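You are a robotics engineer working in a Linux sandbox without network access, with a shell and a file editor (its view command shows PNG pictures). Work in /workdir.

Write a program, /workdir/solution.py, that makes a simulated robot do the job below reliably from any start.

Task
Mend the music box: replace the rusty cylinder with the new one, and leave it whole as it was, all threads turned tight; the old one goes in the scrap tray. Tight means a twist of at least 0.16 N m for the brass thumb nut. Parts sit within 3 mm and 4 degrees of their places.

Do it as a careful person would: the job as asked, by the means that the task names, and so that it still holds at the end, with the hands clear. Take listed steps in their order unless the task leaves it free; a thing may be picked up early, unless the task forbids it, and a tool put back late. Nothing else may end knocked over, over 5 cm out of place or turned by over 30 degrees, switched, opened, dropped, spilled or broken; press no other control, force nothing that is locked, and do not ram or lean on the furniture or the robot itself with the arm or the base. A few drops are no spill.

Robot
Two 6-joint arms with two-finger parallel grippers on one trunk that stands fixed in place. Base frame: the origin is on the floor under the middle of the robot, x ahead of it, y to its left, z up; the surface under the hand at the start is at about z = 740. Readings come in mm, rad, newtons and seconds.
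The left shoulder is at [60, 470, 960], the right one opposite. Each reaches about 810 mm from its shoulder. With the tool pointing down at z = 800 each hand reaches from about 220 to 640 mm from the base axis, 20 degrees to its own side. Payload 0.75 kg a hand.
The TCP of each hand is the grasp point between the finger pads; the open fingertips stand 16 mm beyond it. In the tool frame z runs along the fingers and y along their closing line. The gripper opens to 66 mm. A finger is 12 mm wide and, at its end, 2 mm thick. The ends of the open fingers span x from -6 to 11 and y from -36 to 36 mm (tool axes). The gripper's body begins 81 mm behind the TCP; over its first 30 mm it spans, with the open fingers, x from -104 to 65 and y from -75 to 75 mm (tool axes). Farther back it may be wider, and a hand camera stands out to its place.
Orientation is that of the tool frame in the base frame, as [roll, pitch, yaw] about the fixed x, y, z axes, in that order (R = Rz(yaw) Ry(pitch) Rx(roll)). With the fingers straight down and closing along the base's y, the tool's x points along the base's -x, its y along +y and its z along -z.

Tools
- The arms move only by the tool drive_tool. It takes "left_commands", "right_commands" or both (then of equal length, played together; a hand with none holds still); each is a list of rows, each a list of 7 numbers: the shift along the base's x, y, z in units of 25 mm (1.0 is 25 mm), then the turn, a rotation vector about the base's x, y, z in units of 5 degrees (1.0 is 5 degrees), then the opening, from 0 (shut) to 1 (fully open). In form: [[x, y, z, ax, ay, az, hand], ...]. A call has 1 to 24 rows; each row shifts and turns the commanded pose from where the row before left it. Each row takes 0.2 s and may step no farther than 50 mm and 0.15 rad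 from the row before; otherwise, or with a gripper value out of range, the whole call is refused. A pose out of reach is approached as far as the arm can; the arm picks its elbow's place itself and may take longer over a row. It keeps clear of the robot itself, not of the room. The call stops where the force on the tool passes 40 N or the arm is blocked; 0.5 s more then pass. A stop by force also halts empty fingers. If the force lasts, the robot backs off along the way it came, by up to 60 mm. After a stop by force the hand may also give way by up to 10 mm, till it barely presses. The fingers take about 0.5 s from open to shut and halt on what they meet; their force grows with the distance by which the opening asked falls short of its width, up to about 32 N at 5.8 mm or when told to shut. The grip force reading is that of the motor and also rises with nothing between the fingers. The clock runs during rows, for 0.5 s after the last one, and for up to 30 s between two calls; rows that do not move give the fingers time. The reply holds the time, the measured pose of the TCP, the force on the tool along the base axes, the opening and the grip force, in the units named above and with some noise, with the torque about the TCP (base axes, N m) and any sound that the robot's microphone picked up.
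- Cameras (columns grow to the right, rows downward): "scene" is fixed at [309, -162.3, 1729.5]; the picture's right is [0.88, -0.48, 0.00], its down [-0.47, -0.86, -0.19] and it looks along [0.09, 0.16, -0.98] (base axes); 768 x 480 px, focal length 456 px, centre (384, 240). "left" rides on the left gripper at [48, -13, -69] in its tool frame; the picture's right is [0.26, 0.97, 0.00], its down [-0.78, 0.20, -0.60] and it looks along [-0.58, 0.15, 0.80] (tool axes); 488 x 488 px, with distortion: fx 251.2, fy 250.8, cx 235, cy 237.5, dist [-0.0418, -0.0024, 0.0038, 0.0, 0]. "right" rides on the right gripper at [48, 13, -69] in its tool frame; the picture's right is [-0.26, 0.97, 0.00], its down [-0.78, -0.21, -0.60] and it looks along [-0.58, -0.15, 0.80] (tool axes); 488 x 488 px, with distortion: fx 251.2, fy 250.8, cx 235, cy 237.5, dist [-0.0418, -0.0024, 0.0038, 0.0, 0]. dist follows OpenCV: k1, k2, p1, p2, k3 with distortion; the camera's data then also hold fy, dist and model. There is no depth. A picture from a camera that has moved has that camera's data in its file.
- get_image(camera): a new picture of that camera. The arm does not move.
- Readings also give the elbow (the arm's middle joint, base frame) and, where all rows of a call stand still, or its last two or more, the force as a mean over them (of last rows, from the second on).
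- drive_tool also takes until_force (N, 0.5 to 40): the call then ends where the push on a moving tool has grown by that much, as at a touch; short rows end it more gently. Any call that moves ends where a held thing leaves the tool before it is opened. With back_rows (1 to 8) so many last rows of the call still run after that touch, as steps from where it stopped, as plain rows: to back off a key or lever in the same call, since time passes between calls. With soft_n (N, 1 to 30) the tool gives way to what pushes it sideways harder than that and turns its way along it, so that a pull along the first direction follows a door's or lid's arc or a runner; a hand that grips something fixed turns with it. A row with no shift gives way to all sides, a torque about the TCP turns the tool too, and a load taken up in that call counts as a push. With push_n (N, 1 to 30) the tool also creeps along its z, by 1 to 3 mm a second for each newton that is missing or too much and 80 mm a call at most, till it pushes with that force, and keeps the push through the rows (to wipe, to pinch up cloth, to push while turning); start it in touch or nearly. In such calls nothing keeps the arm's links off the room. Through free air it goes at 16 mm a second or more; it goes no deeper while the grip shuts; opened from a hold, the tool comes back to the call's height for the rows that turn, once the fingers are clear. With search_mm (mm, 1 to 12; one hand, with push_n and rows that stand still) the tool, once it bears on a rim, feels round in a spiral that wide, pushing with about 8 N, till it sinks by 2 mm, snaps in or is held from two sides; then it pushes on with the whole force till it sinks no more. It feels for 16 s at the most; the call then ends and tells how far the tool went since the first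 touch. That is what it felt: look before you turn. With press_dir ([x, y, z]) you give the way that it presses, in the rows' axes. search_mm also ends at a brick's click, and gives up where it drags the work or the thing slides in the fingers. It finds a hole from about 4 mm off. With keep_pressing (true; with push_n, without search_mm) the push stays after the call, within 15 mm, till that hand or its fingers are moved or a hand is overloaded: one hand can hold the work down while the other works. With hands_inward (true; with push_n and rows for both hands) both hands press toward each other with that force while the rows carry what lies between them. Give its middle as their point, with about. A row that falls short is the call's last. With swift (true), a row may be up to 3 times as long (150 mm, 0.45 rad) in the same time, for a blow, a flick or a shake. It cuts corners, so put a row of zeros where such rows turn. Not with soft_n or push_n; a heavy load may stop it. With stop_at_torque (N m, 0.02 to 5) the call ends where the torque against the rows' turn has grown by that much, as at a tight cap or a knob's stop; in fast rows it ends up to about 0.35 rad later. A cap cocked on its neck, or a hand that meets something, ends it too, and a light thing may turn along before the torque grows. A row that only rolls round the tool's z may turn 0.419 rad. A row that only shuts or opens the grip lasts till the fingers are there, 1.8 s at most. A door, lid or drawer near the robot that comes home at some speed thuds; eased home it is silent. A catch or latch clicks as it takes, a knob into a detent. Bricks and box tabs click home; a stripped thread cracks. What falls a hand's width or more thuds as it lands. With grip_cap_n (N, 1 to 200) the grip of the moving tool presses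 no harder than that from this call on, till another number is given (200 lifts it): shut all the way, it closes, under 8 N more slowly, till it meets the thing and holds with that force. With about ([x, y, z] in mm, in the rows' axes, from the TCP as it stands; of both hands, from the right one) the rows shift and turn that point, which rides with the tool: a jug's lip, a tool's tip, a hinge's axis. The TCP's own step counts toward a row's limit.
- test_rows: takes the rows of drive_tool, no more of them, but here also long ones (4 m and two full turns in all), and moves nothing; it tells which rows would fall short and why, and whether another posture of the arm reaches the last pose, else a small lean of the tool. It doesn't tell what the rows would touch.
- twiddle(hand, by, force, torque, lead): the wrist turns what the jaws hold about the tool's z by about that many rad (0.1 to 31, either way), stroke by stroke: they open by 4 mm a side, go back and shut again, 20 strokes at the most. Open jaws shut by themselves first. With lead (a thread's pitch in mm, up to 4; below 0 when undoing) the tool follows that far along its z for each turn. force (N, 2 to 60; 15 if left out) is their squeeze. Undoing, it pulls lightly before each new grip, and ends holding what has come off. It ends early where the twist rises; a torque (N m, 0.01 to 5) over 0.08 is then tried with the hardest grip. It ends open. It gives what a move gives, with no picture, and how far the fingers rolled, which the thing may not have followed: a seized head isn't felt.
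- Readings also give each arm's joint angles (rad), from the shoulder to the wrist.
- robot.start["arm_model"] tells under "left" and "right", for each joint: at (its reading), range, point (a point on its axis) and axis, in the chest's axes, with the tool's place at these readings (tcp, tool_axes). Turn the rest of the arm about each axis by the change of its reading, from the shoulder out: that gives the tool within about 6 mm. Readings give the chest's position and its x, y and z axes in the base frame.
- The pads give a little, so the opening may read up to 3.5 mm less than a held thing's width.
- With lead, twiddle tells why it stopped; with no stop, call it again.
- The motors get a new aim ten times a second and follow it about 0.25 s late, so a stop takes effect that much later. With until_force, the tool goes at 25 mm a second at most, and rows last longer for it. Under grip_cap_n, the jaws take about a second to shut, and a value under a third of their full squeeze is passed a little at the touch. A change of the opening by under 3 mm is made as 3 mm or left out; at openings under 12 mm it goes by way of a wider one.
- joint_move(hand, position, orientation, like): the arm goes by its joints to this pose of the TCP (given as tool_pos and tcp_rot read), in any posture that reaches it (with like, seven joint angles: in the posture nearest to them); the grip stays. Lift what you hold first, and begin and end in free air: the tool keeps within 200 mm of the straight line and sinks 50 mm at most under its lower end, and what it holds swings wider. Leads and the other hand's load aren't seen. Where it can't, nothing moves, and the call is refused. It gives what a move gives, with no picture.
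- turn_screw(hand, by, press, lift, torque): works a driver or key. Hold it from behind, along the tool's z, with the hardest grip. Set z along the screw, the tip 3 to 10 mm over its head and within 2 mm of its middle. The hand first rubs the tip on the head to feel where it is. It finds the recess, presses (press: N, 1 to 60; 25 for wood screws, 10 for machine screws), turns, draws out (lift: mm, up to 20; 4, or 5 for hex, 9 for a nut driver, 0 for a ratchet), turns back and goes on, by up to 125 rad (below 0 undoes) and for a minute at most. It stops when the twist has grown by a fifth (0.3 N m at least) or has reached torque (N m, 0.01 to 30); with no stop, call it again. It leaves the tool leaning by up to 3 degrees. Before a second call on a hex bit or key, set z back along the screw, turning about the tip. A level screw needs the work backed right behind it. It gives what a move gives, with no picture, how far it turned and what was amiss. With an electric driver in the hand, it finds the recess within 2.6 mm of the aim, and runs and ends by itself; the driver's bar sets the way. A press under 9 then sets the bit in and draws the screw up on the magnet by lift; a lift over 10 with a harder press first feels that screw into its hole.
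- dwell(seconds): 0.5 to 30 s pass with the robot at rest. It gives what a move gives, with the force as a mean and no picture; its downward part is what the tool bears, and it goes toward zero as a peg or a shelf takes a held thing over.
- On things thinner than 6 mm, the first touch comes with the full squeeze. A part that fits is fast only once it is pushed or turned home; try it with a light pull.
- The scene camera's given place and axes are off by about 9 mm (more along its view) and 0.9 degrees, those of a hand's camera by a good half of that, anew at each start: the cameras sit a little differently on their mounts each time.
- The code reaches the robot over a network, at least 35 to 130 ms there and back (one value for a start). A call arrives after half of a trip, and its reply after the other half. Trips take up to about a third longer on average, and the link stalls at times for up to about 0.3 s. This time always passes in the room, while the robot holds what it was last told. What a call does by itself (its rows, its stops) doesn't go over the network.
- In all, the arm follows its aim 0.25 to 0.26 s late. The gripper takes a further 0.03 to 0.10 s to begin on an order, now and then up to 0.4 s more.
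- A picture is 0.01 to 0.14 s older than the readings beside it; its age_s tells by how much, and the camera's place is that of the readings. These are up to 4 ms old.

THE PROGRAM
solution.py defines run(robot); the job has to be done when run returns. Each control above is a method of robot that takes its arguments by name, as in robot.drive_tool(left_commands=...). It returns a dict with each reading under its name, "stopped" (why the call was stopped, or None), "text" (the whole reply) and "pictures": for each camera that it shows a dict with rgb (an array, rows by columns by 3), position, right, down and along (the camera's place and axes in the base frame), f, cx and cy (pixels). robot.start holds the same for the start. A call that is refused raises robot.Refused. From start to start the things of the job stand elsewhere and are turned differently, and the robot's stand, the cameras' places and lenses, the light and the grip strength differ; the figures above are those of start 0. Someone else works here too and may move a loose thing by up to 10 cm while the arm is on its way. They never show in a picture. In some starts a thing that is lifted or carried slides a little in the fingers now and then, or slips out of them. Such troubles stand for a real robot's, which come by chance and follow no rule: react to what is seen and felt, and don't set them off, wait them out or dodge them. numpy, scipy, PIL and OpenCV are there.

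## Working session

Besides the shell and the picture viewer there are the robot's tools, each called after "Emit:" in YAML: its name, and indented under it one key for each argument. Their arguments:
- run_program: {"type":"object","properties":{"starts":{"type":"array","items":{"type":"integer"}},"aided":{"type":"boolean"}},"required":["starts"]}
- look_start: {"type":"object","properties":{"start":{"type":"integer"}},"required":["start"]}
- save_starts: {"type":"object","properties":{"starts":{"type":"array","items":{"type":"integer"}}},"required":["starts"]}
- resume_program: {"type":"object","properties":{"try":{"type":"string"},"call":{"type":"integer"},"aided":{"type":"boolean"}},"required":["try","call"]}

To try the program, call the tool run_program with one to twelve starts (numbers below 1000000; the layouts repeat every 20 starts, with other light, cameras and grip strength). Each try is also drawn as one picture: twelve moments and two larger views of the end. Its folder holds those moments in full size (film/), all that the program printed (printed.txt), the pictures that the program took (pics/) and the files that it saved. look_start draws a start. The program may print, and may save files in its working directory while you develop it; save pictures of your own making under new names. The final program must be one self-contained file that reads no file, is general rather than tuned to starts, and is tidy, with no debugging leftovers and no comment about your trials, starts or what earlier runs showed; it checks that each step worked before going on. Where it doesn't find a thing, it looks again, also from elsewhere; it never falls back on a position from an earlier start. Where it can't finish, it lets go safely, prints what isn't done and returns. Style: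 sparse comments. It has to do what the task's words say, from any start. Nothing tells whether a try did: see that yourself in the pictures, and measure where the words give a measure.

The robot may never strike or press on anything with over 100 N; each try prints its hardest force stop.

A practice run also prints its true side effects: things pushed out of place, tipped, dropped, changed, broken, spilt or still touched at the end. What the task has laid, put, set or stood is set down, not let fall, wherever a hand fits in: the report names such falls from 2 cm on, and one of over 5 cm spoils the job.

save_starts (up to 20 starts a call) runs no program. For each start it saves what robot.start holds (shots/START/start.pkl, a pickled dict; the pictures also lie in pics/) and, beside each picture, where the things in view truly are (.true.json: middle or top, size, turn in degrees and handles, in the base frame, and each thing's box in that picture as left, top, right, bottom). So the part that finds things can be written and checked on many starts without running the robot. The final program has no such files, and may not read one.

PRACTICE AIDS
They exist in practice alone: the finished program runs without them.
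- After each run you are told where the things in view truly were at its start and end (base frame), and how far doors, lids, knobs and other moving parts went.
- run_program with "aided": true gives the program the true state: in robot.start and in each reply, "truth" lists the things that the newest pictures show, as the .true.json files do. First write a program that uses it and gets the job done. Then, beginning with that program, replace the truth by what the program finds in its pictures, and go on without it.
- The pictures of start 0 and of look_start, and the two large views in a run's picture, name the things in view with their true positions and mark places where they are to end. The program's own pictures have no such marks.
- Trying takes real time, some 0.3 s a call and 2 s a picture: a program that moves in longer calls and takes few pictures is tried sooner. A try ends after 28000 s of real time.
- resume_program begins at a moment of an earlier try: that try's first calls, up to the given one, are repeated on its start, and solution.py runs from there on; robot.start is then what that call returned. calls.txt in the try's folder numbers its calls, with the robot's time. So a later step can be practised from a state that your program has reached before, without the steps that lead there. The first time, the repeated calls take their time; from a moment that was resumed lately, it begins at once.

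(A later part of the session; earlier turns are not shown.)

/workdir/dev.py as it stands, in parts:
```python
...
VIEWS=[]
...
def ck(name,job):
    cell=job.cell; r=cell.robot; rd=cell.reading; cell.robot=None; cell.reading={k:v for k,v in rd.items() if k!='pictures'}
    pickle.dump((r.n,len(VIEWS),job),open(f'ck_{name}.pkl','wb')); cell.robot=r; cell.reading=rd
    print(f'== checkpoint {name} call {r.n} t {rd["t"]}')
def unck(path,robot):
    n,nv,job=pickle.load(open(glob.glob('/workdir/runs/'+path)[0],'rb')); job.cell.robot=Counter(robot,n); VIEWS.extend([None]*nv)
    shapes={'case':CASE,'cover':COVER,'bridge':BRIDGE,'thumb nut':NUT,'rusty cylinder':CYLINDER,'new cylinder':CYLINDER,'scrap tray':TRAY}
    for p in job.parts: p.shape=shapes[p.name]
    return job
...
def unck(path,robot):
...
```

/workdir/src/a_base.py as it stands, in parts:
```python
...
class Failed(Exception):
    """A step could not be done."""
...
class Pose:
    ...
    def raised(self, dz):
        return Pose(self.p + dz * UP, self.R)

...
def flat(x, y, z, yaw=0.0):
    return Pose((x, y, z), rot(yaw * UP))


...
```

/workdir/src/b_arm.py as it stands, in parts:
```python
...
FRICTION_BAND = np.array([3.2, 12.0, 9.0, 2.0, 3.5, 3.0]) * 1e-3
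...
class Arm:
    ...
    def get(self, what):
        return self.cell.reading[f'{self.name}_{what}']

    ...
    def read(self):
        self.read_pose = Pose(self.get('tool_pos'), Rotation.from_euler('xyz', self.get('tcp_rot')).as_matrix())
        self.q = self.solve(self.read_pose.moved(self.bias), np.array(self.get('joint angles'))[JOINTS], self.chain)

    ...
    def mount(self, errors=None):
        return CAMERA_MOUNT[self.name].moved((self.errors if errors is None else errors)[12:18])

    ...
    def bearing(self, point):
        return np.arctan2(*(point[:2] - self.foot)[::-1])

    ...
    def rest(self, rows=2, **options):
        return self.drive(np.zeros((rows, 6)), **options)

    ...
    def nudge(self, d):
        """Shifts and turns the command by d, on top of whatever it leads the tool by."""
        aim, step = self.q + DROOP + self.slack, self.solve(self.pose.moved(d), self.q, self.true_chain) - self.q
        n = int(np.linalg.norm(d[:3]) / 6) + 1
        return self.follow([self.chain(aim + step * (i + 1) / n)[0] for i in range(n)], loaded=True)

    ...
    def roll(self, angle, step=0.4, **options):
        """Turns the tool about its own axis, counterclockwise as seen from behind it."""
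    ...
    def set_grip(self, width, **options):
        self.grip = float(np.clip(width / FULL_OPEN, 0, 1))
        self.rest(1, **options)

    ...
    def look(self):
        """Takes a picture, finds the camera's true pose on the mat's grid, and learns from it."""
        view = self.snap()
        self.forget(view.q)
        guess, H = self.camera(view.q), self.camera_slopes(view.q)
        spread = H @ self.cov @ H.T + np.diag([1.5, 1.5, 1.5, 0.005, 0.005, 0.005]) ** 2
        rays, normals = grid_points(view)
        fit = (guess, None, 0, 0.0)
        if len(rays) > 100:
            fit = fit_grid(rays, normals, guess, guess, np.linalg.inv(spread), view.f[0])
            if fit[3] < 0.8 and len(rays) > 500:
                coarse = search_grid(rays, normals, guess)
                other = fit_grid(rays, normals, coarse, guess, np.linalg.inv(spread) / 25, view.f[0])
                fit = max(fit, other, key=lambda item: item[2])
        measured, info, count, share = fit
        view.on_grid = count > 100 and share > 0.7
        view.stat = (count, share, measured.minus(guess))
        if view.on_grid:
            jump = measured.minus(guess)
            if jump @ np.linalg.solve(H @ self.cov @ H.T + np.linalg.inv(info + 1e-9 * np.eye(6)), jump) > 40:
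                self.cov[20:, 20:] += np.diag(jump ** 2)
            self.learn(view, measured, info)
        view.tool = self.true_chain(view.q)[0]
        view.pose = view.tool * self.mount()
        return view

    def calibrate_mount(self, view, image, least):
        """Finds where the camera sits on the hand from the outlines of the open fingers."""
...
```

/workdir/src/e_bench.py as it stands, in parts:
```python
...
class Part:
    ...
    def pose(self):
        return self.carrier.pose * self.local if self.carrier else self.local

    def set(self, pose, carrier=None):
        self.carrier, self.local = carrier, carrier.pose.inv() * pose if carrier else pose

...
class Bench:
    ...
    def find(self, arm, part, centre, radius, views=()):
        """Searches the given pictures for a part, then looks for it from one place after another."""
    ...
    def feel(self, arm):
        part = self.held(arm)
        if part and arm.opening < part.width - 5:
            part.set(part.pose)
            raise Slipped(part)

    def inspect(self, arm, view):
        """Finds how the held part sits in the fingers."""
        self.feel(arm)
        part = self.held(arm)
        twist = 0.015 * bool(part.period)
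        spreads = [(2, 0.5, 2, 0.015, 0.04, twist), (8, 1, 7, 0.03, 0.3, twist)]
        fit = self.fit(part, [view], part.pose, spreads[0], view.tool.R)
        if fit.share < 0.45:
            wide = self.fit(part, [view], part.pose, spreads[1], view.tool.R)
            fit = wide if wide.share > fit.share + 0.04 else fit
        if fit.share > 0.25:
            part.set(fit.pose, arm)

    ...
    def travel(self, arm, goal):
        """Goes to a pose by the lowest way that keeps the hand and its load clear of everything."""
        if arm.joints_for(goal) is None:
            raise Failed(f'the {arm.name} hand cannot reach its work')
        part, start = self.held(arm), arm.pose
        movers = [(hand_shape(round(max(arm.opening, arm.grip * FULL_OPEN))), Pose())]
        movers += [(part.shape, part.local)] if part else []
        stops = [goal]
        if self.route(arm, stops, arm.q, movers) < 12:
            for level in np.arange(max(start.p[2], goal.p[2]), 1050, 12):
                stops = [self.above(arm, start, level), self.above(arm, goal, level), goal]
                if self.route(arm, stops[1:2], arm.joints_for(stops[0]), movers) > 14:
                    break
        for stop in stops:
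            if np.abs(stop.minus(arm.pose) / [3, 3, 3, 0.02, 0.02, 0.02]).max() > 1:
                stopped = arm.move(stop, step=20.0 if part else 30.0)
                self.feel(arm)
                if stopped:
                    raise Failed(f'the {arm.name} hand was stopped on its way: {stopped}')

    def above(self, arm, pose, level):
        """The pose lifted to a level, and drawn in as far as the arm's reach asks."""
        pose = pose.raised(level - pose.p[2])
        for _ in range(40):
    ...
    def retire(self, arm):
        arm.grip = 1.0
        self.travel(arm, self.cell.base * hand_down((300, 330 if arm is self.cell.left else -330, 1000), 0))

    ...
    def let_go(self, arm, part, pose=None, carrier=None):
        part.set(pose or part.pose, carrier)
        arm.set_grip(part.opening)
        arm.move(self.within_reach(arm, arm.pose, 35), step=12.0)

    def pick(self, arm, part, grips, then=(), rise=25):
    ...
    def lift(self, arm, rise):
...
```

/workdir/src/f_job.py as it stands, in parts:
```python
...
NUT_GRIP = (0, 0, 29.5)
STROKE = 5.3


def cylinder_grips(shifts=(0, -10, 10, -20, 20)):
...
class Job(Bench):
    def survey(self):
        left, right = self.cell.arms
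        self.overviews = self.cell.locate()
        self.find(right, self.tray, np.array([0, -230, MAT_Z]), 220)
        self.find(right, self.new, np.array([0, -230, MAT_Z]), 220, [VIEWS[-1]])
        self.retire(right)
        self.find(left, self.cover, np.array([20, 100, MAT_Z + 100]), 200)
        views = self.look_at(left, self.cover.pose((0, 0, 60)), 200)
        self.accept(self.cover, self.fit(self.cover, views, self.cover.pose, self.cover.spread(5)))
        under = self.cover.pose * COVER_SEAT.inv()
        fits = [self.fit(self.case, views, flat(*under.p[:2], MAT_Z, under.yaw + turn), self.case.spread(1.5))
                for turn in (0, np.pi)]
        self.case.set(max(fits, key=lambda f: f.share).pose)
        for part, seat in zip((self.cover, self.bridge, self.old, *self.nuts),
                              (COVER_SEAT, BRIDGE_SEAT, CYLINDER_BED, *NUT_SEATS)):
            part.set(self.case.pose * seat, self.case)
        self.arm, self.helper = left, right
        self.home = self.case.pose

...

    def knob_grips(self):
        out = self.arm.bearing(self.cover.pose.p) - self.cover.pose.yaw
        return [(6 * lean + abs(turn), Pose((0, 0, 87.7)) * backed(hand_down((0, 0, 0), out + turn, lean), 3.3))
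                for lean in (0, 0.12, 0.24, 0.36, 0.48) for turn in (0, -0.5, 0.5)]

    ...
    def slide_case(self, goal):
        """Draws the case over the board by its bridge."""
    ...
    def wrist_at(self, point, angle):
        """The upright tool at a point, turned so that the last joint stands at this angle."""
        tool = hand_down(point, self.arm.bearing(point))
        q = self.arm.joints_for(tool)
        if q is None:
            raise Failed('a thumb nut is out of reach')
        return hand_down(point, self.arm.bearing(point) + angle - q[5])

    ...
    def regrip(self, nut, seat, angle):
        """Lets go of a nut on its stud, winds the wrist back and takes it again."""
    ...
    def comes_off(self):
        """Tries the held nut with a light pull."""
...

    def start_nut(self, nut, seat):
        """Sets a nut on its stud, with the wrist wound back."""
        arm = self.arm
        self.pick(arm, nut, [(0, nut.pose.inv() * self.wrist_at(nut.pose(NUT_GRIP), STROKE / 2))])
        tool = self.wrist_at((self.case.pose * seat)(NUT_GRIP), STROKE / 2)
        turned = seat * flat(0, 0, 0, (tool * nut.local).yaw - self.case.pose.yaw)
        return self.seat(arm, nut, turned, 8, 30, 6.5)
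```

View /workdir/v/o1.png

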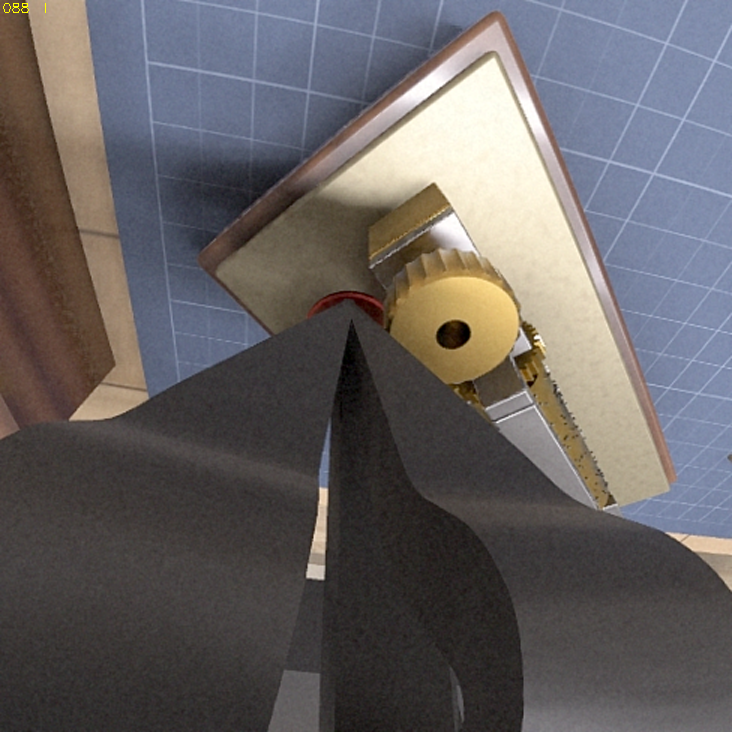

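```bash
cd /workdir && grep '^ro\|^rest' runs/022_start118/printed.txt | head -24; grep -n -A22 '^t: ' runs/022_start118/printed.txt | head -12; cat runs/022_start118/*.txt | grep -i 'nut\|thread' | head; ls runs/022_start118
```

```text
rest cmd 0.000 dq 0.000 lag -0.0001 T [0.1, 0.07, -0.01] F [-0.4, 1.0, 4.7] ff 28.0 None
rest cmd 0.000 dq 0.000 lag -0.0001 T [0.11, 0.03, -0.04] F [0.6, 0.1, 5.1] ff 28.1 None
rest cmd 0.000 dq 0.000 lag -0.0001 T [0.13, 0.0, 0.01] F [-0.1, 0.8, 5.3] ff 28.0 None
roll cmd -0.300 dq -0.286 lag -0.0143 T [0.02, -0.19, 0.03] F [-1.5, 0.6, 1.4] ff 28.1 None
roll cmd -0.600 dq -0.592 lag -0.0083 T [0.02, -0.13, 0.01] F [-0.6, 0.3, 0.9] ff 27.8 None
roll cmd -0.900 dq -0.885 lag -0.0151 T [-0.01, 0.03, 0.07] F [2.2, 0.8, 1.7] ff 27.6 None
roll cmd -1.200 dq -1.178 lag -0.0222 T [0.05, -0.03, 0.14] F [0.3, 0.2, 4.3] ff 27.5 None
roll cmd -1.500 dq -1.454 lag -0.0456 T [-0.09, -0.16, 0.31] F [-1.1, -0.1, 2.1] ff 27.5 None
roll cmd -1.800 dq -1.759 lag -0.0411 T [-0.01, -0.03, 0.25] F [-6.3, 1.9, 8.0] ff 28.5 None
roll cmd -2.100 dq -2.072 lag -0.0284 T [0.06, 0.04, 0.21] F [-11.2, 4.1, 12.7] ff 27.9 None
roll cmd -2.400 dq -2.392 lag -0.0082 T [0.02, -0.1, -0.02] F [-1.9, 0.1, 1.6] ff 21.5 None
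roll cmd -2.500 dq -2.484 lag -0.0160 T [-0.03, -0.07, 0.05] F [-2.2, 1.3, 1.4] ff 22.0 None
roll cmd -2.600 dq -2.588 lag -0.0122 T [0.04, 0.09, 0.01] F [-0.7, 0.1, 2.4] ff 22.0 None
roll cmd -2.700 dq -2.676 lag -0.0235 T [-0.04, -0.02, 0.05] F [-2.4, 1.9, 3.1] ff 22.1 None
roll cmd -2.800 dq -2.778 lag -0.0225 T [-0.07, -0.07, 0.06] F [-3.4, 3.5, 3.6] ff 21.7 None
roll cmd -2.900 dq -2.870 lag -0.0298 T [-0.08, -0.05, 0.04] F [-2.8, 2.0, 2.1] ff 22.0 None
roll cmd -3.000 dq -2.969 lag -0.0307 T [-0.03, -0.06, 0.05] F [-4.6, 3.0, 1.3] ff 22.2 None
roll cmd -3.100 dq -3.070 lag -0.0297 T [0.02, 0.0, 0.05] F [-6.1, 5.2, 4.5] ff 21.9 None
roll cmd -3.200 dq -3.169 lag -0.0310 T [-0.01, -0.04, 0.07] F [-5.7, 4.3, 4.1] ff 22.3 None
roll cmd -3.300 dq -3.269 lag -0.0309 T [-0.05, -0.09, 0.08] F [-5.9, 4.8, 4.2] ff 22.1 None
roll cmd -3.400 dq -3.367 lag -0.0327 T [-0.11, -0.07, 0.08] F [-6.2, 5.0, 1.5] ff 21.7 None
roll cmd -3.500 dq -3.472 lag -0.0284 T [-0.04, -0.02, 0.08] F [-6.2, 6.1, 3.4] ff 21.9 None
roll cmd -3.600 dq -3.568 lag -0.0325 T [-0.01, 0.01, 0.05] F [-4.4, 6.6, 2.5] ff 21.9 None
roll cmd -3.700 dq -3.670 lag -0.0303 T [-0.01, 0.09, 0.02] F [-4.1, 5.1, 3.4] ff 21.5 None
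7:t: 786.1
8-left_tool_pos: [464.5, 292.4, 855.0]
9-left_tcp_rot: [3.079, -0.016, -0.841]
10-left_force: [-0.1, 0.8, 5.3]
11-left_mean force: [-0.12, 0.37, 5.01]
12-left_torque: [0.13, 0.0, 0.01]
13-left_opening: 24.7
14-left_finger_force: 28.0
15-left_joint angles: [0.386, 0.45, 0.0, 1.642, 0.073, 1.063, 2.649]
16-left_elbow: [231.1, 401.0, 1204.0]
17-right_tool_pos: [302.7, -336.9, 1011.5]
18-right_tcp_rot: [-3.14, -0.014, 3.14]
calls.txt
film
film.png
pics
printed.txt
solution.py
views
```

```bash
cd /workdir && cat > solution.py <<'EOF'
import sys; sys.path.insert(0,'/workdir')
from dev import *
def run(robot):
    j=unck('021*/ck_low.pkl',robot); a=j.arm
    nut,seat=j.nuts[0],NUT_SEATS[0]
    def tz(n=4):
        t=[a.get('torque')[2]]
        for i in range(n-1):
            a.rest(1); t.append(a.get('torque')[2])
        return np.mean(t)
    print('base',tz())
    print(a.roll(-4,step=0.12,stop_at_torque=0.08)); print(a.cell.reading['text'][:300])
    print('T',tz(),'q5',a.q[5])
    for i in range(12):
        a.roll(-0.05); t=tz(); print('T %.3f q5 %.3f'%(t,a.q[5]),a.pose.p)
        if t>0.24: break
    print('hold',tz(6))
    print('height',j.regrip(nut,seat,0))
    print('base',tz())
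    for i in range(8):
        a.roll(-0.02); t=tz(); print('cw T %.3f q5 %.3f'%(t,a.q[5]),a.pose.p)
        if t>0.22: break
    print('height',j.regrip(nut,seat,0))
    for i in range(22):
        a.roll(0.025 if i<10 else 0.06); t=tz(3); print('ccw T %.3f q5 %.3f'%(t,a.q[5]),a.pose.p)
    a.set_grip(36)
EOF
```

```text
(no output)
```

Emit:
resume_program:
  try: "021_start118"
  call: 641
  aided: true

```text
start 118: the program ran to its end; ended at 908 s after 153 calls; force stops 0; side effects: none; picture: runs/023_start118/film.png
truly, at the start (base frame, mm): walnut music box case middle [474.0, 114.0, 788.0], turned -132.0 degrees; new cylinder middle [372.0, -260.0, 767.0], turned -90.0 degrees; steel bridge middle [489.0, 113.0, 830.0], turned -132.0 degrees; glazed cover middle [481.0, 121.0, 832.0], turned -132.0 degrees; brass thumb nut middle [544.0, 175.0, 836.0], turned -132.0 degrees; brass thumb nut middle [435.0, 52.0, 836.0], turned -132.0 degrees; rusty cylinder middle [489.0, 114.0, 815.0], turned -132.0 degrees; scrap tray top [531.0, -241.0, 750.0], turned -118.0 degrees; blue craft board middle [451.0, -20.0, 755.0], turned -90.0 degrees; scrap tray middle [531.0, -241.0, 759.0], turned -118.0 degrees; music box leaflet middle [769.0, 45.0, 873.0], turned -95.0 degrees
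truly, at the end (base frame, mm): walnut music box case middle [398.0, 226.0, 788.0], turned -129.0 degrees; new cylinder middle [414.0, 227.0, 815.0], turned -129.0 degrees; steel bridge middle [414.0, 226.0, 830.0], turned -129.0 degrees; glazed cover middle [470.0, 494.0, 787.0], turned -178.0 degrees; brass thumb nut middle [466.0, 290.0, 837.0], turned 165.0 degrees; brass thumb nut middle [339.0, 326.0, 759.0], turned 130.0 degrees; rusty cylinder middle [527.0, -244.0, 765.0], turned -119.0 degrees; scrap tray top [530.0, -241.0, 750.0], turned -118.0 degrees; blue craft board middle [450.0, -20.0, 755.0], turned -90.0 degrees; scrap tray middle [530.0, -241.0, 759.0], turned -118.0 degrees; music box leaflet middle [769.0, 45.0, 873.0], turned -95.0 degrees
   0.9  -0.5   4.4 Tz -0.04 
ccw T -0.023 q5 0.542 [ 17.05 320.31 851.61]
  c773 t891 l n1 p   17.1  320.3  851.6 tilt 0.5 q5  0.60 op 24.8 F   0.1  -0.1   3.7 Tz -0.03 
  c774 t892 l n1 p   17.1  320.3  851.5 tilt 0.5 q5  0.60 op 24.8 F  -0.2   0.1   5.3 Tz -0.05 
  c775 t893 l n1 p   17.1  320.3  851.5 tilt 0.5 q5  0.60 op 24.8 F  -0.2  -0.1   4.8 Tz -0.01 
ccw T -0.030 q5 0.603 [ 17.06 320.29 851.54]
  c776 t893 l n1 p   17.1  320.3  851.6 tilt 0.5 q5  0.66 op 24.8 F   0.8   0.6   5.5 Tz -0.04 
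  c777 t894 l n1 p   17.0  320.3  851.5 tilt 0.5 q5  0.65 op 24.8 F   1.3   0.9   5.0 Tz -0.05 
  c778 t895 l n1 p   17.0  320.3  851.5 tilt 0.5 q5  0.65 op 24.8 F   1.2   0.4   5.1 Tz -0.07 
ccw T -0.053 q5 0.654 [ 16.96 320.28 851.54]
  c779 t896 l n1 p   17.1  320.3  851.6 tilt 0.6 q5  0.73 op 24.8 F  -0.8   0.9   7.7 Tz -0.05 
  c780 t896 l n1 p   17.1  320.3  851.6 tilt 0.6 q5  0.73 op 24.8 F  -0.5  -0.3   5.4 Tz -0.03 
  c781 t897 l n1 p   17.0  320.3  851.6 tilt 0.6 q5  0.73 op 24.8 F   1.0   0.2   5.3 Tz -0.04 
ccw T -0.040 q5 0.727 [ 16.98 320.27 851.56]
  c782 t898 l n1 p   17.0  320.3  851.6 tilt 0.6 q5  0.78 op 24.8 F  -0.6   1.4   3.8 Tz -0.06 
  c783 t899 l n1 p   17.0  320.3  851.6 tilt 0.6 q5  0.78 op 24.8 F  -0.6   1.7   4.6 Tz -0.06 
  c784 t900 l n1 p   17.0  320.3  851.6 tilt 0.6 q5  0.78 op 24.8 F  -1.5   1.9   3.8 Tz -0.06 
ccw T -0.060 q5 0.778 [ 16.97 320.27 851.56]
  c785 t900 l n1 p   17.1  320.4  851.5 tilt 0.7 q5  0.84 op 24.8 F  -1.1   1.1   7.1 Tz -0.01 
  c786 t901 l n1 p   17.1  320.4  851.6 tilt 0.6 q5  0.85 op 24.8 F  -1.4   1.5   6.2 Tz -0.03 
  c787 t902 l n1 p   17.1  320.3  851.6 tilt 0.7 q5  0.85 op 24.8 F   0.1   0.7   6.4 Tz -0.03 
ccw T -0.023 q5 0.849 [ 17.09 320.34 851.58]
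  c788 t903 l n1 p   17.1  320.3  851.6 tilt 0.8 q5  0.90 op 24.8 F  -1.7   1.5   7.1 Tz -0.06 
  c789 t904 l n1 p   17.1  320.3  851.6 tilt 0.8 q5  0.90 op 24.8 F  -1.8   1.3   4.4 Tz -0.06 
  c790 t904 l n1 p   17.1  320.4  851.6 tilt 0.6 q5  0.90 op 24.8 F  -1.3   0.8   4.5 Tz -0.04 
ccw T -0.053 q5 0.896 [ 17.1  320.36 851.58]
  c791 t905 l n1 p   17.1  320.3  851.5 tilt 0.8 q5  0.96 op 24.8 F  -1.6   1.7   6.9 Tz -0.01 
  c792 t906 l n1 p   17.1  320.3  851.5 tilt 0.8 q5  0.96 op 24.8 F  -1.2   1.3   5.9 Tz  0.00 
  c793 t907 l n1 p   17.1  320.3  851.5 tilt 0.8 q5  0.96 op 24.8 F  -2.1   1.1   5.8 Tz  0.01 
ccw T 0.000 q5 0.965 [ 17.09 320.33 851.49]
  c794 t908 l n1 p   17.9  319.9  851.3 tilt 1.0 q5  0.97 op 35.8 F   0.5  -1.2   1.1 Tz -0.04
```

```bash
cd /workdir && grep -v '^  c\|^ >\|^ <\|^   fit\|^  look' runs/023_start118/printed.txt
```

```text
base -0.015000000000000001
stopped in row 9 (left hand): the torque grew by the amount asked; the commanded pose is now the measured one
t: 788.3
left_tool_pos: [465.1, 292.7, 854.7]
left_tcp_rot: [3.121, -0.057, -1.787]
left_force: [1.5, 0.9, 0.5]
left_torque: [0.07, 0.08, -0.12]
left_opening: 24.7
left_finger_force: 28.1
left_joint angles: [0.386, 0.45, 0.0, 1.642, 0.07, 1.059, 1.703]
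left_elbow: [231.1, 401.0, 1204.0]
right_tool_p
T -0.10749999999999998 q5 1.7088450221332518
T 0.117 q5 1.684 [ 16.92 321.2  852.52]
T 0.152 q5 1.640 [ 16.93 321.2  852.52]
T 0.170 q5 1.589 [ 16.99 321.21 852.59]
T 0.173 q5 1.547 [ 17.   321.11 852.6 ]
T 0.183 q5 1.489 [ 16.87 320.92 852.56]
T 0.253 q5 1.450 [ 16.86 320.73 852.55]
hold 0.19499999999999998
height -0.0977527302419503
base -0.045
cw T 0.033 q5 -0.007 [ 16.16 320.7  852.42]
cw T 0.082 q5 -0.023 [ 16.17 320.72 852.41]
cw T 0.122 q5 -0.047 [ 16.27 320.71 852.32]
cw T 0.107 q5 -0.056 [ 16.38 320.61 852.33]
cw T 0.135 q5 -0.075 [ 16.48 320.62 852.32]
cw T 0.163 q5 -0.091 [ 16.58 320.51 852.33]
cw T 0.180 q5 -0.114 [ 16.58 320.53 852.32]
cw T 0.198 q5 -0.126 [ 16.68 320.41 852.22]
height 0.058791556038272574
ccw T -0.203 q5 -0.000 [ 16.95 320.17 851.58]
ccw T -0.230 q5 0.018 [ 16.94 320.17 851.57]
ccw T -0.173 q5 0.045 [ 16.95 320.17 851.58]
ccw T -0.193 q5 0.069 [ 16.96 320.17 851.59]
ccw T -0.147 q5 0.107 [ 16.97 320.16 851.6 ]
ccw T -0.127 q5 0.132 [ 17.08 320.15 851.61]
ccw T -0.150 q5 0.149 [ 16.97 320.16 851.61]
ccw T -0.093 q5 0.185 [ 17.06 320.16 851.6 ]
ccw T -0.120 q5 0.204 [ 17.05 320.22 851.62]
ccw T -0.107 q5 0.230 [ 16.95 320.25 851.6 ]
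ccw T -0.087 q5 0.291 [ 16.96 320.24 851.61]
ccw T -0.010 q5 0.363 [ 17.15 320.21 851.52]
ccw T -0.080 q5 0.418 [ 17.05 320.31 851.51]
ccw T -0.043 q5 0.476 [ 17.05 320.3  851.62]
ccw T -0.023 q5 0.542 [ 17.05 320.31 851.61]
ccw T -0.030 q5 0.603 [ 17.06 320.29 851.54]
ccw T -0.053 q5 0.654 [ 16.96 320.28 851.54]
ccw T -0.040 q5 0.727 [ 16.98 320.27 851.56]
ccw T -0.060 q5 0.778 [ 16.97 320.27 851.56]
ccw T -0.023 q5 0.849 [ 17.09 320.34 851.58]
ccw T -0.053 q5 0.896 [ 17.1  320.36 851.58]
ccw T 0.000 q5 0.965 [ 17.09 320.33 851.49]
```

```bash
cd /workdir && awk '/^hold/{f=1} f' runs/023_start118/printed.txt | grep -v '^cw' | head -90 | cut -c1-150
```

```text
hold 0.19499999999999998
  c678 t815 l n1 p   16.5  320.5  852.8 tilt 0.3 q5  1.42 op 36.4 F  -2.0   2.0  -0.3 Tz -0.02 
  c679 t816 l n4 p   15.3  320.7  853.5 tilt 0.9 q5 -0.00 op 36.4 F  -0.6   0.0   0.3 Tz  0.00 
  look v88 grid 943 0.92 [ 0.25  0.82 -0.16 -0.19  0.06 -0.03]
   fit v88 case     s1.5 share 0.43 n 215 d  -0.1   0.7   0.0 |   0.0   0.0  -0.3
   fit v88 thumb nu s0.5 share 0.61 n 179 d   0.1   0.1  -0.7 |   0.0   0.0   0.0
  c681 t817 l n2 p   20.5  319.1  869.8 tilt 0.2 q5 -0.00 op 36.4 F  -1.2  -0.1  -2.9 Tz -0.01 
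  c682 t819 l n5 p   15.9  321.4  860.2 tilt 0.2 q5 -0.00 op 36.4 F   1.4  -1.1   0.3 Tz -0.01 
 > creep l [ 16.7 320.5 852.4]    
  c683 t820 l n1 p   15.9  321.0  859.3 tilt 0.2 q5 -0.00 op 36.4 F   1.1  -0.8   0.6 Tz  0.04 
  c684 t820 l n1 p   15.9  321.2  857.8 tilt 0.3 q5 -0.00 op 36.4 F  -0.3  -1.1   1.6 Tz -0.02 
  c685 t821 l n1 p   16.0  321.1  855.2 tilt 0.3 q5 -0.01 op 36.4 F   0.0  -0.3   0.4 Tz -0.01 
  c686 t822 l n1 p   16.1  321.1  854.2 tilt 0.3 q5 -0.00 op 36.4 F   0.5   0.0   1.5 Tz  0.02 
  c687 t823 l n1 p   16.2  320.9  852.7 tilt 0.2 q5 -0.00 op 36.4 F  -1.1   1.2   1.9 Tz -0.01 
 < creep left 0.3
  c688 t824 l n1 p   16.1  320.7  852.4 tilt 0.1 q5 -0.00 op 24.7 F  -2.2   0.8   4.2 Tz -0.06 
height -0.0977527302419503
  c689 t824 l n1 p   16.1  320.7  852.4 tilt 0.1 q5 -0.00 op 24.7 F  -2.2   1.6   5.3 Tz -0.05 
  c690 t825 l n1 p   16.1  320.7  852.4 tilt 0.1 q5 -0.00 op 24.7 F  -2.5   2.5   6.5 Tz -0.04 
  c691 t826 l n1 p   16.1  320.7  852.4 tilt 0.1 q5 -0.00 op 24.7 F  -2.0   1.1   5.2 Tz -0.03 
base -0.045
  c692 t827 l n1 p   16.1  320.7  852.4 tilt 0.1 q5 -0.01 op 24.7 F  -2.9   2.0   6.3 Tz  0.04 
  c693 t828 l n1 p   16.2  320.7  852.4 tilt 0.1 q5 -0.01 op 24.7 F  -3.7   1.0   5.4 Tz  0.04 
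  c694 t828 l n1 p   16.2  320.7  852.4 tilt 0.1 q5 -0.01 op 24.7 F  -2.9   0.7   5.4 Tz  0.04 
  c695 t829 l n1 p   16.2  320.7  852.4 tilt 0.1 q5 -0.01 op 24.7 F  -4.0   1.7   6.2 Tz  0.01 
  c696 t830 l n1 p   16.2  320.7  852.4 tilt 0.0 q5 -0.02 op 24.7 F  -3.9   1.4   3.4 Tz  0.09 
  c697 t831 l n1 p   16.2  320.7  852.4 tilt 0.0 q5 -0.02 op 24.7 F  -3.8   1.0   5.5 Tz  0.09 
  c698 t832 l n1 p   16.2  320.7  852.4 tilt 0.0 q5 -0.02 op 24.7 F  -3.5   1.3   4.8 Tz  0.06 
  c699 t832 l n1 p   16.2  320.7  852.4 tilt 0.0 q5 -0.02 op 24.7 F  -3.9   1.0   5.1 Tz  0.09 
  c700 t833 l n1 p   16.2  320.7  852.3 tilt 0.0 q5 -0.04 op 24.5 F  -3.0   2.0   3.6 Tz  0.15 
  c701 t834 l n1 p   16.3  320.7  852.3 tilt 0.0 q5 -0.05 op 24.5 F  -4.5   0.8   3.9 Tz  0.10 
  c702 t835 l n1 p   16.3  320.7  852.3 tilt 0.0 q5 -0.05 op 24.5 F  -4.5   1.8   4.3 Tz  0.12 
  c703 t836 l n1 p   16.3  320.7  852.3 tilt 0.0 q5 -0.05 op 24.5 F  -2.8   2.1   3.9 Tz  0.12 
  c704 t836 l n1 p   16.3  320.7  852.3 tilt 0.0 q5 -0.05 op 24.5 F  -3.6   1.1   4.2 Tz  0.11 
  c705 t837 l n1 p   16.4  320.6  852.3 tilt 0.1 q5 -0.06 op 24.5 F  -2.2   1.5   5.3 Tz  0.09 
  c706 t838 l n1 p   16.4  320.6  852.3 tilt 0.1 q5 -0.06 op 24.5 F  -3.1   1.0   4.2 Tz  0.12 
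  c707 t839 l n1 p   16.4  320.6  852.3 tilt 0.1 q5 -0.06 op 24.5 F  -3.4   1.0   5.3 Tz  0.11 
  c708 t840 l n1 p   16.4  320.6  852.3 tilt 0.1 q5 -0.07 op 24.5 F  -3.3   0.9   3.6 Tz  0.14 
  c709 t840 l n1 p   16.4  320.6  852.3 tilt 0.0 q5 -0.07 op 24.5 F  -2.9   1.0   2.5 Tz  0.16 
  c710 t841 l n1 p   16.5  320.6  852.3 tilt 0.0 q5 -0.08 op 24.5 F  -2.5   0.8   3.0 Tz  0.12 
  c711 t842 l n1 p   16.5  320.6  852.3 tilt 0.1 q5 -0.07 op 24.5 F  -2.1   1.2   2.9 Tz  0.12 
  c712 t843 l n1 p   16.5  320.6  852.3 tilt 0.1 q5 -0.09 op 24.5 F  -1.8   0.5   3.3 Tz  0.20 
  c713 t843 l n1 p   16.5  320.6  852.3 tilt 0.1 q5 -0.09 op 24.5 F  -3.0   0.9   4.2 Tz  0.16 
  c714 t844 l n1 p   16.5  320.6  852.3 tilt 0.1 q5 -0.09 op 24.5 F  -3.1   1.5   4.0 Tz  0.15 
  c715 t845 l n1 p   16.6  320.5  852.3 tilt 0.1 q5 -0.09 op 24.5 F  -3.5   1.0   4.6 Tz  0.14 
  c716 t846 l n1 p   16.6  320.5  852.3 tilt 0.0 q5 -0.11 op 24.5 F  -2.9   1.1   2.6 Tz  0.18 
  c717 t847 l n1 p   16.6  320.5  852.3 tilt 0.0 q5 -0.11 op 24.5 F  -2.2   1.6   2.5 Tz  0.20 
  c718 t847 l n1 p   16.6  320.5  852.3 tilt 0.2 q5 -0.11 op 24.5 F  -3.2   1.5   1.5 Tz  0.15 
  c719 t848 l n1 p   16.6  320.5  852.3 tilt 0.2 q5 -0.11 op 24.5 F  -2.2   1.2   2.2 Tz  0.19 
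  c720 t849 l n1 p   16.6  320.5  852.3 tilt 0.1 q5 -0.12 op 24.5 F  -2.4   1.2   1.7 Tz  0.20 
  c721 t850 l n1 p   16.7  320.5  852.2 tilt 0.1 q5 -0.12 op 24.5 F  -2.0   1.4   2.8 Tz  0.24 
  c722 t851 l n1 p   16.7  320.4  852.2 tilt 0.1 q5 -0.12 op 24.5 F  -2.1   1.0   2.4 Tz  0.17 
  c723 t851 l n1 p   16.7  320.4  852.2 tilt 0.1 q5 -0.13 op 24.5 F  -2.0   1.1   2.4 Tz  0.18 
  c724 t852 l n1 p   16.3  320.5  851.7 tilt 0.2 q5 -0.15 op 36.4 F  -1.5  -0.1   0.5 Tz  0.02 
  c725 t853 l n1 p   16.6  319.2  851.7 tilt 0.1 q5 -0.02 op 36.4 F  -0.6   1.0   0.9 Tz -0.04 
  look v89 grid 1018 0.92 [ 0.03  0.54 -0.11 -0.14  0.01 -0.18]
   fit v89 case     s1.5 share 0.47 n 213 d   0.0  -0.0   0.0 |   0.0   0.0  -0.0
   fit v89 thumb nu s0.5 share 0.60 n 179 d   0.1   0.2   0.2 |   0.0   0.0   0.0
  c727 t854 l n1 p   16.9  320.2  851.7 tilt 0.1 q5 -0.01 op 24.8 F   0.9  -0.1   3.5 Tz -0.01 
height 0.058791556038272574
  c728 t855 l n1 p   16.9  320.2  851.6 tilt 0.1 q5 -0.01 op 24.8 F   0.6   0.6   4.0 Tz -0.24 
  c729 t856 l n1 p   16.9  320.2  851.6 tilt 0.1 q5 -0.00 op 24.8 F   0.8   0.2   4.9 Tz -0.22 
  c730 t857 l n1 p   16.9  320.2  851.6 tilt 0.1 q5 -0.00 op 24.8 F   1.1   1.1   4.2 Tz -0.15 
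ccw T -0.203 q5 -0.000 [ 16.95 320.17 851.58]
  c731 t858 l n1 p   16.9  320.2  851.6 tilt 0.1 q5  0.01 op 24.8 F  -0.6   0.4   4.0 Tz -0.27 
  c732 t858 l n1 p   16.9  320.2  851.6 tilt 0.1 q5  0.02 op 24.8 F  -0.5  -0.4   4.4 Tz -0.24 
  c733 t859 l n1 p   16.9  320.2  851.6 tilt 0.1 q5  0.02 op 24.8 F  -0.9   0.6   4.6 Tz -0.18 
ccw T -0.230 q5 0.018 [ 16.94 320.17 851.57]
  c734 t860 l n1 p   17.0  320.2  851.6 tilt 0.1 q5  0.04 op 24.8 F  -0.7   0.3   4.5 Tz -0.22 
  c735 t861 l n1 p   17.0  320.2  851.6 tilt 0.1 q5  0.04 op 24.8 F  -0.7   2.0   4.5 Tz -0.15 
  c736 t862 l n1 p   17.0  320.2  851.6 tilt 0.1 q5  0.05 op 24.8 F  -1.1   1.1   5.2 Tz -0.15 
ccw T -0.173 q5 0.045 [ 16.95 320.17 851.58]
  c737 t862 l n1 p   17.0  320.2  851.6 tilt 0.1 q5  0.06 op 24.8 F  -2.4   1.2   2.5 Tz -0.25 
  c738 t863 l n1 p   17.0  320.2  851.6 tilt 0.1 q5  0.06 op 24.8 F  -1.9   0.9   3.3 Tz -0.20 
  c739 t864 l n1 p   17.0  320.2  851.6 tilt 0.1 q5  0.07 op 24.8 F  -2.6   2.0   2.6 Tz -0.13 
ccw T -0.193 q5 0.069 [ 16.96 320.17 851.59]
  c740 t865 l n1 p   17.0  320.2  851.6 tilt 0.2 q5  0.10 op 24.8 F   0.1   1.0   3.7 Tz -0.16 
  c741 t866 l n1 p   17.0  320.2  851.6 tilt 0.2 q5  0.11 op 24.8 F  -2.0   1.3   4.5 Tz -0.14 
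  c742 t866 l n1 p   17.0  320.2  851.6 tilt 0.2 q5  0.11 op 24.8 F  -1.1   0.7   5.3 Tz -0.14 
ccw T -0.147 q5 0.107 [ 16.97 320.16 851.6 ]
  c743 t867 l n1 p   17.1  320.2  851.6 tilt 0.1 q5  0.13 op 24.8 F  -0.8   1.3   5.4 Tz -0.16 
  c744 t868 l n1 p   17.1  320.2  851.6 tilt 0.2 q5  0.13 op 24.8 F  -1.0   1.9   4.4 Tz -0.11 
  c745 t869 l n1 p   17.1  320.2  851.6 tilt 0.2 q5  0.13 op 24.8 F  -0.6   0.4   5.5 Tz -0.11 
ccw T -0.127 q5 0.132 [ 17.08 320.15 851.61]
  c746 t870 l n1 p   17.0  320.2  851.6 tilt 0.2 q5  0.15 op 24.8 F  -2.0   1.4   1.9 Tz -0.17 
  c747 t870 l n1 p   17.0  320.2  851.6 tilt 0.2 q5  0.15 op 24.8 F  -1.3   1.5   0.4 Tz -0.16 
  c748 t871 l n1 p   17.0  320.2  851.6 tilt 0.2 q5  0.15 op 24.8 F  -1.7   0.9   0.5 Tz -0.12 
ccw T -0.150 q5 0.149 [ 16.97 320.16 851.61]
  c749 t872 l n1 p   17.1  320.2  851.5 tilt 0.2 q5  0.18 op 24.8 F  -2.5   2.4   6.1 Tz -0.13 
  c750 t873 l n1 p   17.1  320.2  851.6 tilt 0.2 q5  0.18 op 24.8 F  -2.4   0.5   5.8 Tz -0.07 
```

View /workdir/runs/023_start118/film.png

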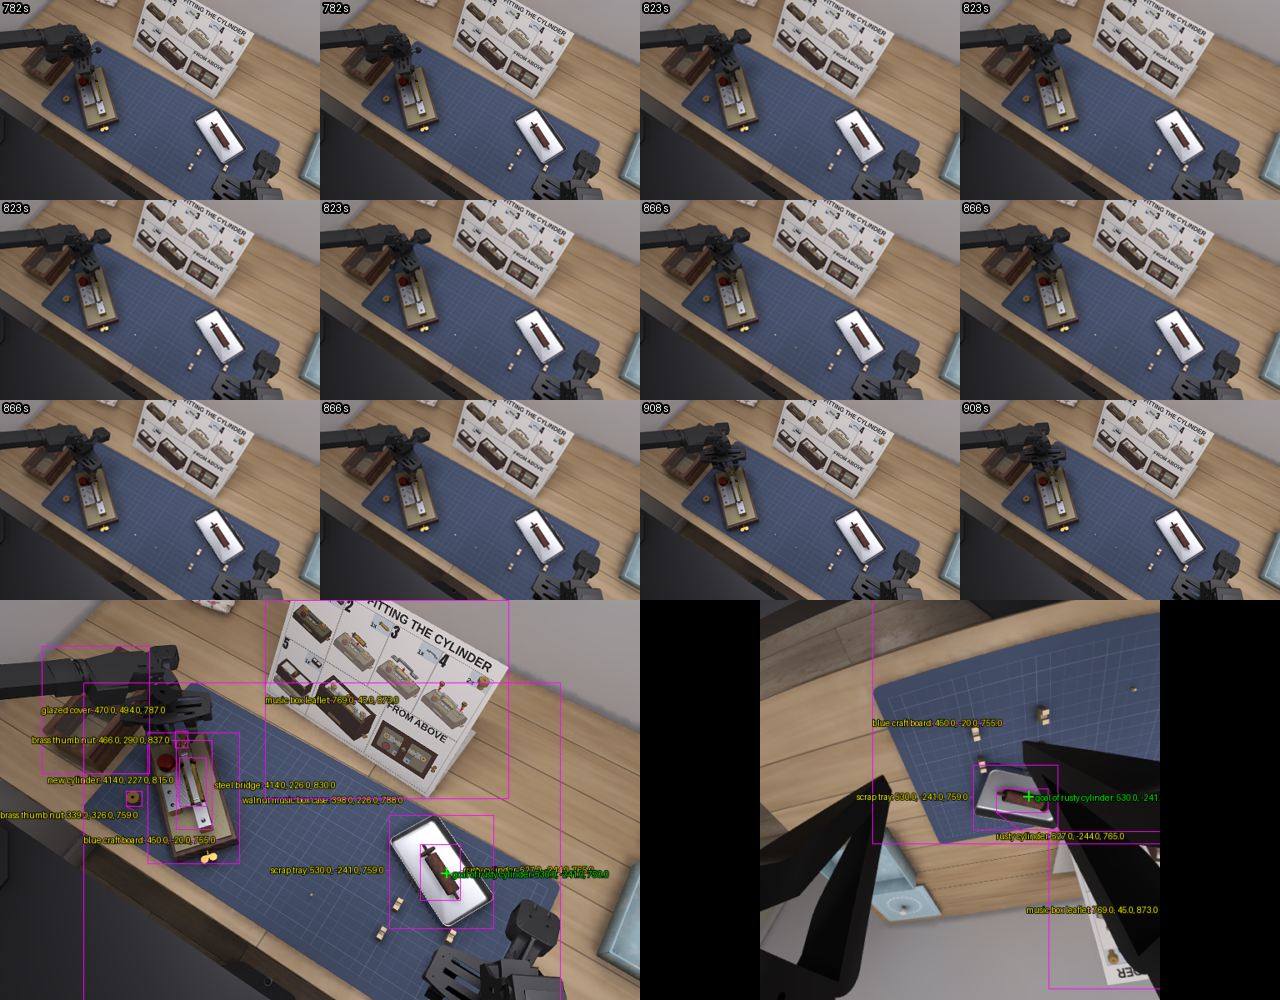

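```bash
cd /workdir && python3 - <<'EOF'
import re
p='src/f_job.py'; s=open(p).read()
s=s.replace('''STROKE = 5.3
''','''STROKE = 5.3
TWIST_WANTED, TWIST_ENOUGH = 0.22, 0.185
''')
s=s.replace('''        self.find(right, self.new, np.array([0, -230, MAT_Z]), 220, [VIEWS[-1]])
''','''        self.find(right, self.new, np.array([0, -230, MAT_Z]), 220, [right.view])
''')
s=s.replace('''    def knob_grips(self):
        out = self.arm.bearing(self.cover.pose.p) - self.cover.pose.yaw
''','''    def knob_grips(self):
        out = self.arm.bearing(self.case.pose.p) - self.case.pose.yaw
''')
i=s.index('    def start_nut(')
s=s[:i]+'''    def start_nut(self, nut, seat):
        """Sets a nut on its stud and gives it a first turn, till it holds against a light pull."""
        arm = self.arm
        self.pick(arm, nut, [(0, nut.pose.inv() * self.wrist_at(nut.pose(NUT_GRIP), STROKE / 2))])
        for _ in range(4):
            tool = self.wrist_at((self.case.pose * seat)(NUT_GRIP), STROKE / 2)
            if self.seat(arm, nut, seat * flat(0, 0, 0, (tool * nut.local).yaw - self.case.pose.yaw), 8, 30, 6.5):
                arm.nudge(np.r_[-1.5 * UP, 0, 0, 0])
                arm.roll(-STROKE, stop_at_torque=0.12)
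                self.feel(arm)
                if not self.comes_off():
                    return nut.set(self.case.pose * seat.raised(5.7), self.case)
                self.lift(arm, 20)
        raise Failed('a thumb nut does not take on its thread')

    def twist(self):
        readings = [self.arm.get('torque')[2]]
        for _ in range(2):
            self.arm.rest(1)
            readings.append(self.arm.get('torque')[2])
        return np.mean(readings)

    def tighten(self, idle):
        """Turns the held nut on in small steps till it is tight or the pads slip. Tells the twist reached."""
        arm, twists = self.arm, [0.0]
        start = arm.pose
        for _ in range(20):
            arm.roll(-0.05)
            twists.append(self.twist() - idle)
            if np.mean(twists[-2:]) > TWIST_WANTED or np.linalg.norm((arm.pose.p - start.p)[:2]) > 2.0:
                break
        print('twists', np.round(twists, 3), 'idle', idle, 'grip', arm.get('finger_force'))
        return np.convolve(twists, [0.5, 0.5], 'valid').max()

    def screw_on(self, nut, seat):
        arm, idle, home = self.arm, [0.03], False
        self.start_nut(nut, seat)
        for _ in range(18):
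            height = self.regrip(nut, seat, STROKE / 2)
            print('height', height)
            if home and height < 0.9:
                if self.tighten(max(np.median(idle), 0.02)) > TWIST_ENOUGH:
                    return self.let_go(arm, nut, carrier=self.case)
                continue
            start = arm.q[5]
            home = bool(arm.roll(-STROKE, 0.4 if height > 1.6 else 0.13, stop_at_torque=0.08))
            nut.local = seat.raised(max(height - (start - arm.q[5]) / 2 / np.pi, 0))
            if height > 1.6 and not home:
                idle.append(self.twist())
        raise Failed('a thumb nut does not turn tight')

    def fit_cover(self):
        self.pick(self.arm, self.cover, self.knob_grips(), [self.case.pose * COVER_SEAT])
        done = self.seat(self.arm, self.cover, COVER_SEAT, 6.2, 80)
        self.let_go(self.arm, self.cover, self.case.pose * COVER_SEAT, self.case)
        return done
'''
open(p,'w').write(s)
p='src/b_arm.py'; s=open(p).read()
s=s.replace('''        view.pose = view.tool * self.mount()
        return view
''','''        view.pose = view.tool * self.mount()
        self.view = view
        return view
''')
s=s.replace('''            if stopped:
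                break
        self.slack[5] = FRICTION_BAND[5] * np.sign(angle)
        return stopped
''','''            if stopped:
                self.slack = np.zeros(6)
                return stopped
        self.slack[5] = FRICTION_BAND[5] * np.sign(angle)
        return None
''')
open(p,'w').write(s)
p='src/e_bench.py'; s=open(p).read()
s=s.replace('''        twist = 0.015 * bool(part.period)
        spreads = [(2, 0.5, 2, 0.015, 0.04, twist), (8, 1, 7, 0.03, 0.3, twist)]
''','''        k = float(bool(part.period))
        spreads = [(2, 0.5, 2, 0.015 * k, 0.04 * k, 0.015 * k), (8, 1, 7, 0.03 * k, 0.3, 0.015 * k)]
''')
open(p,'w').write(s)
s=open('dev.py').read()
s=s.replace('''    pickle.dump((r.n,len(VIEWS),job),open(f'ck_{name}.pkl','wb')); cell.robot=r''','''    vs=[a.__dict__.pop('view',None) for a in cell.arms]
    pickle.dump((r.n,len(VIEWS),job),open(f'ck_{name}.pkl','wb'))
    for a,v in zip(cell.arms,vs): a.view=v
    cell.robot=r''')
open('dev.py','w').write(s)
EOF
cat > solution.py <<'EOF'
import sys; sys.path.insert(0,'/workdir')
from dev import *
def run(robot):
    j=unck('020*/ck_bridge2.pkl',robot); a=j.arm
    j.screw_on(j.nuts[0],NUT_SEATS[0]); ck('on0',j)
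    j.screw_on(j.nuts[1],NUT_SEATS[1]); ck('on1',j)
    j.slide_case(j.home); ck('back',j)
    print(j.fit_cover()); ck('cover',j)
    j.retire(a); a.look()
EOF
```

```text
(no output)
```

Emit:
resume_program:
  try: "020_start118"
  call: 522
  aided: true

```text
start 118: the program crashed; ended at 1012 s after 282 calls; force stops 0; side effects: none; picture: runs/024_start118/film.png
truly, at the start (base frame, mm): walnut music box case middle [474.0, 114.0, 788.0], turned -132.0 degrees; new cylinder middle [372.0, -260.0, 767.0], turned -90.0 degrees; steel bridge middle [489.0, 113.0, 830.0], turned -132.0 degrees; glazed cover middle [481.0, 121.0, 832.0], turned -132.0 degrees; brass thumb nut middle [544.0, 175.0, 836.0], turned -132.0 degrees; brass thumb nut middle [435.0, 52.0, 836.0], turned -132.0 degrees; rusty cylinder middle [489.0, 114.0, 815.0], turned -132.0 degrees; scrap tray top [531.0, -241.0, 750.0], turned -118.0 degrees; blue craft board middle [451.0, -20.0, 755.0], turned -90.0 degrees; scrap tray middle [531.0, -241.0, 759.0], turned -118.0 degrees; music box leaflet middle [769.0, 45.0, 873.0], turned -95.0 degrees
truly, at the end (base frame, mm): walnut music box case middle [455.0, 142.0, 806.0], turned -134.0 degrees; new cylinder middle [481.0, 132.0, 794.0], turned -134.0 degrees; steel bridge middle [492.0, 120.0, 794.0], turned -134.0 degrees; glazed cover middle [470.0, 494.0, 787.0], turned -178.0 degrees; brass thumb nut middle [553.0, 175.0, 794.0], turned 46.0 degrees; brass thumb nut middle [440.0, 57.0, 794.0], turned 46.0 degrees; rusty cylinder middle [527.0, -244.0, 765.0], turned -119.0 degrees; scrap tray top [530.0, -241.0, 750.0], turned -118.0 degrees; scrap tray middle [530.0, -241.0, 759.0],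 turned -118.0 degrees; blue craft board middle [450.0, -20.0, 755.0], turned -90.0 degrees; music box leaflet middle [769.0, 45.0, 873.0], turned -95.0 degrees

  c801 t1005 l n6 p  -26.4   59.9  931.4 tilt 17.2 q5 -0.11 op 66.1 F  -2.6   3.5   0.2 Tz -0.04 
  look v115 grid 4318 0.99 [-0.32 -0.15 -0.23  0.06 -0.06  0.02]
   fit v115 case     s5.0 share 0.15 n 1201 d  -1.4   0.2   0.0 |   0.0   0.0  -0.9
   fit v115 case     s5.0 share 0.14 n 1211 d   0.5  -1.9   0.0 |   0.0   0.0   0.6
   fit v115 case     s5.0 share 0.17 n 949 d  -5.5  -1.3   0.0 |   0.0   0.0  -0.6
   fit v115 case     s5.0 share 0.19 n 1174 d   1.8  -2.2   0.0 |   0.0   0.0   1.5
   fit v115 case     s5.0 share 0.13 n 1199 d   3.4  -0.6   0.0 |   0.0   0.0  -0.6
   fit v115 case     s5.0 share 0.13 n 1094 d   2.4  -0.3   0.0 |   0.0   0.0   1.0
   fit v115 case     s5.0 share 0.13 n 1051 d  -2.0   1.1   0.0 |   0.0   0.0  -0.3
   fit v115 case     s5.0 share 0.12 n 1088 d   1.6   2.6   0.0 |   0.0   0.0   0.2
 > travel l [ 15.5 336.1 954. ]
  c803 t1012 l n12 p   12.8  339.6  951.1 tilt 6.5 q5 -0.11 op 66.1 F  -0.7   0.3  -2.3 Tz  0.02 
  look v116 grid 2733 0.98 [ 0.73  0.03  0.48 -0.05  0.18  0.  ]
   fit v116 case     s5.0 share 0.19 n 1102 d  -0.1  -2.8   0.0 |   0.0   0.0  -1.4
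   fit v116 case     s5.0 share 0.16 n 787 d   7.6  -3.8   0.0 |   0.0   0.0   2.2
   fit v116 case     s5.0 share 0.17 n 1162 d   3.6  -0.3   0.0 |   0.0   0.0  -0.9
   fit v116 case     s5.0 share 0.18 n 1153 d  -7.1   2.3   0.0 |   0.0   0.0  -1.6
   fit v116 case     s5.0 share 0.19 n 875 d   2.9  -2.5   0.0 |   0.0   0.0  -1.1
   fit v116 case     s5.0 share 0.14 n 995 d   0.6  -4.5   0.0 |   0.0   0.0   0.1
   fit v116 case     s5.0 share 0.17 n 947 d   3.8  -5.3   0.0 |   0.0   0.0   1.2
   fit v116 case     s5.0 share 0.12 n 690 d  -0.0  -1.6   0.0 |   0.0   0.0   0.5
Traceback (most recent call last):
  File "solution.py", line 7, in run
    j.slide_case(j.home); ck('back',j)
    ~~~~~~~~~~~~^^^^^^^^
  File "/workdir/src/f_job.py", line 103, in slide_case
    self.track(arm, case)
    ~~~~~~~~~~^^^^^^^^^^^
  File "/workdir/src/e_bench.py", line 125, in track
    self.find(arm, part, before.p, 130)
    ~~~~~~~~~^^^^^^^^^^^^^^^^^^^^^^^^^^
  File "/workdir/dev.py", line 65, in g
    r=f(self,*a,**k)
  File "/workdir/src/e_bench.py", line 111, in find
    raise Failed(f'the {part.name} is not to be found')
dev.Failed: the case is not to be found
```

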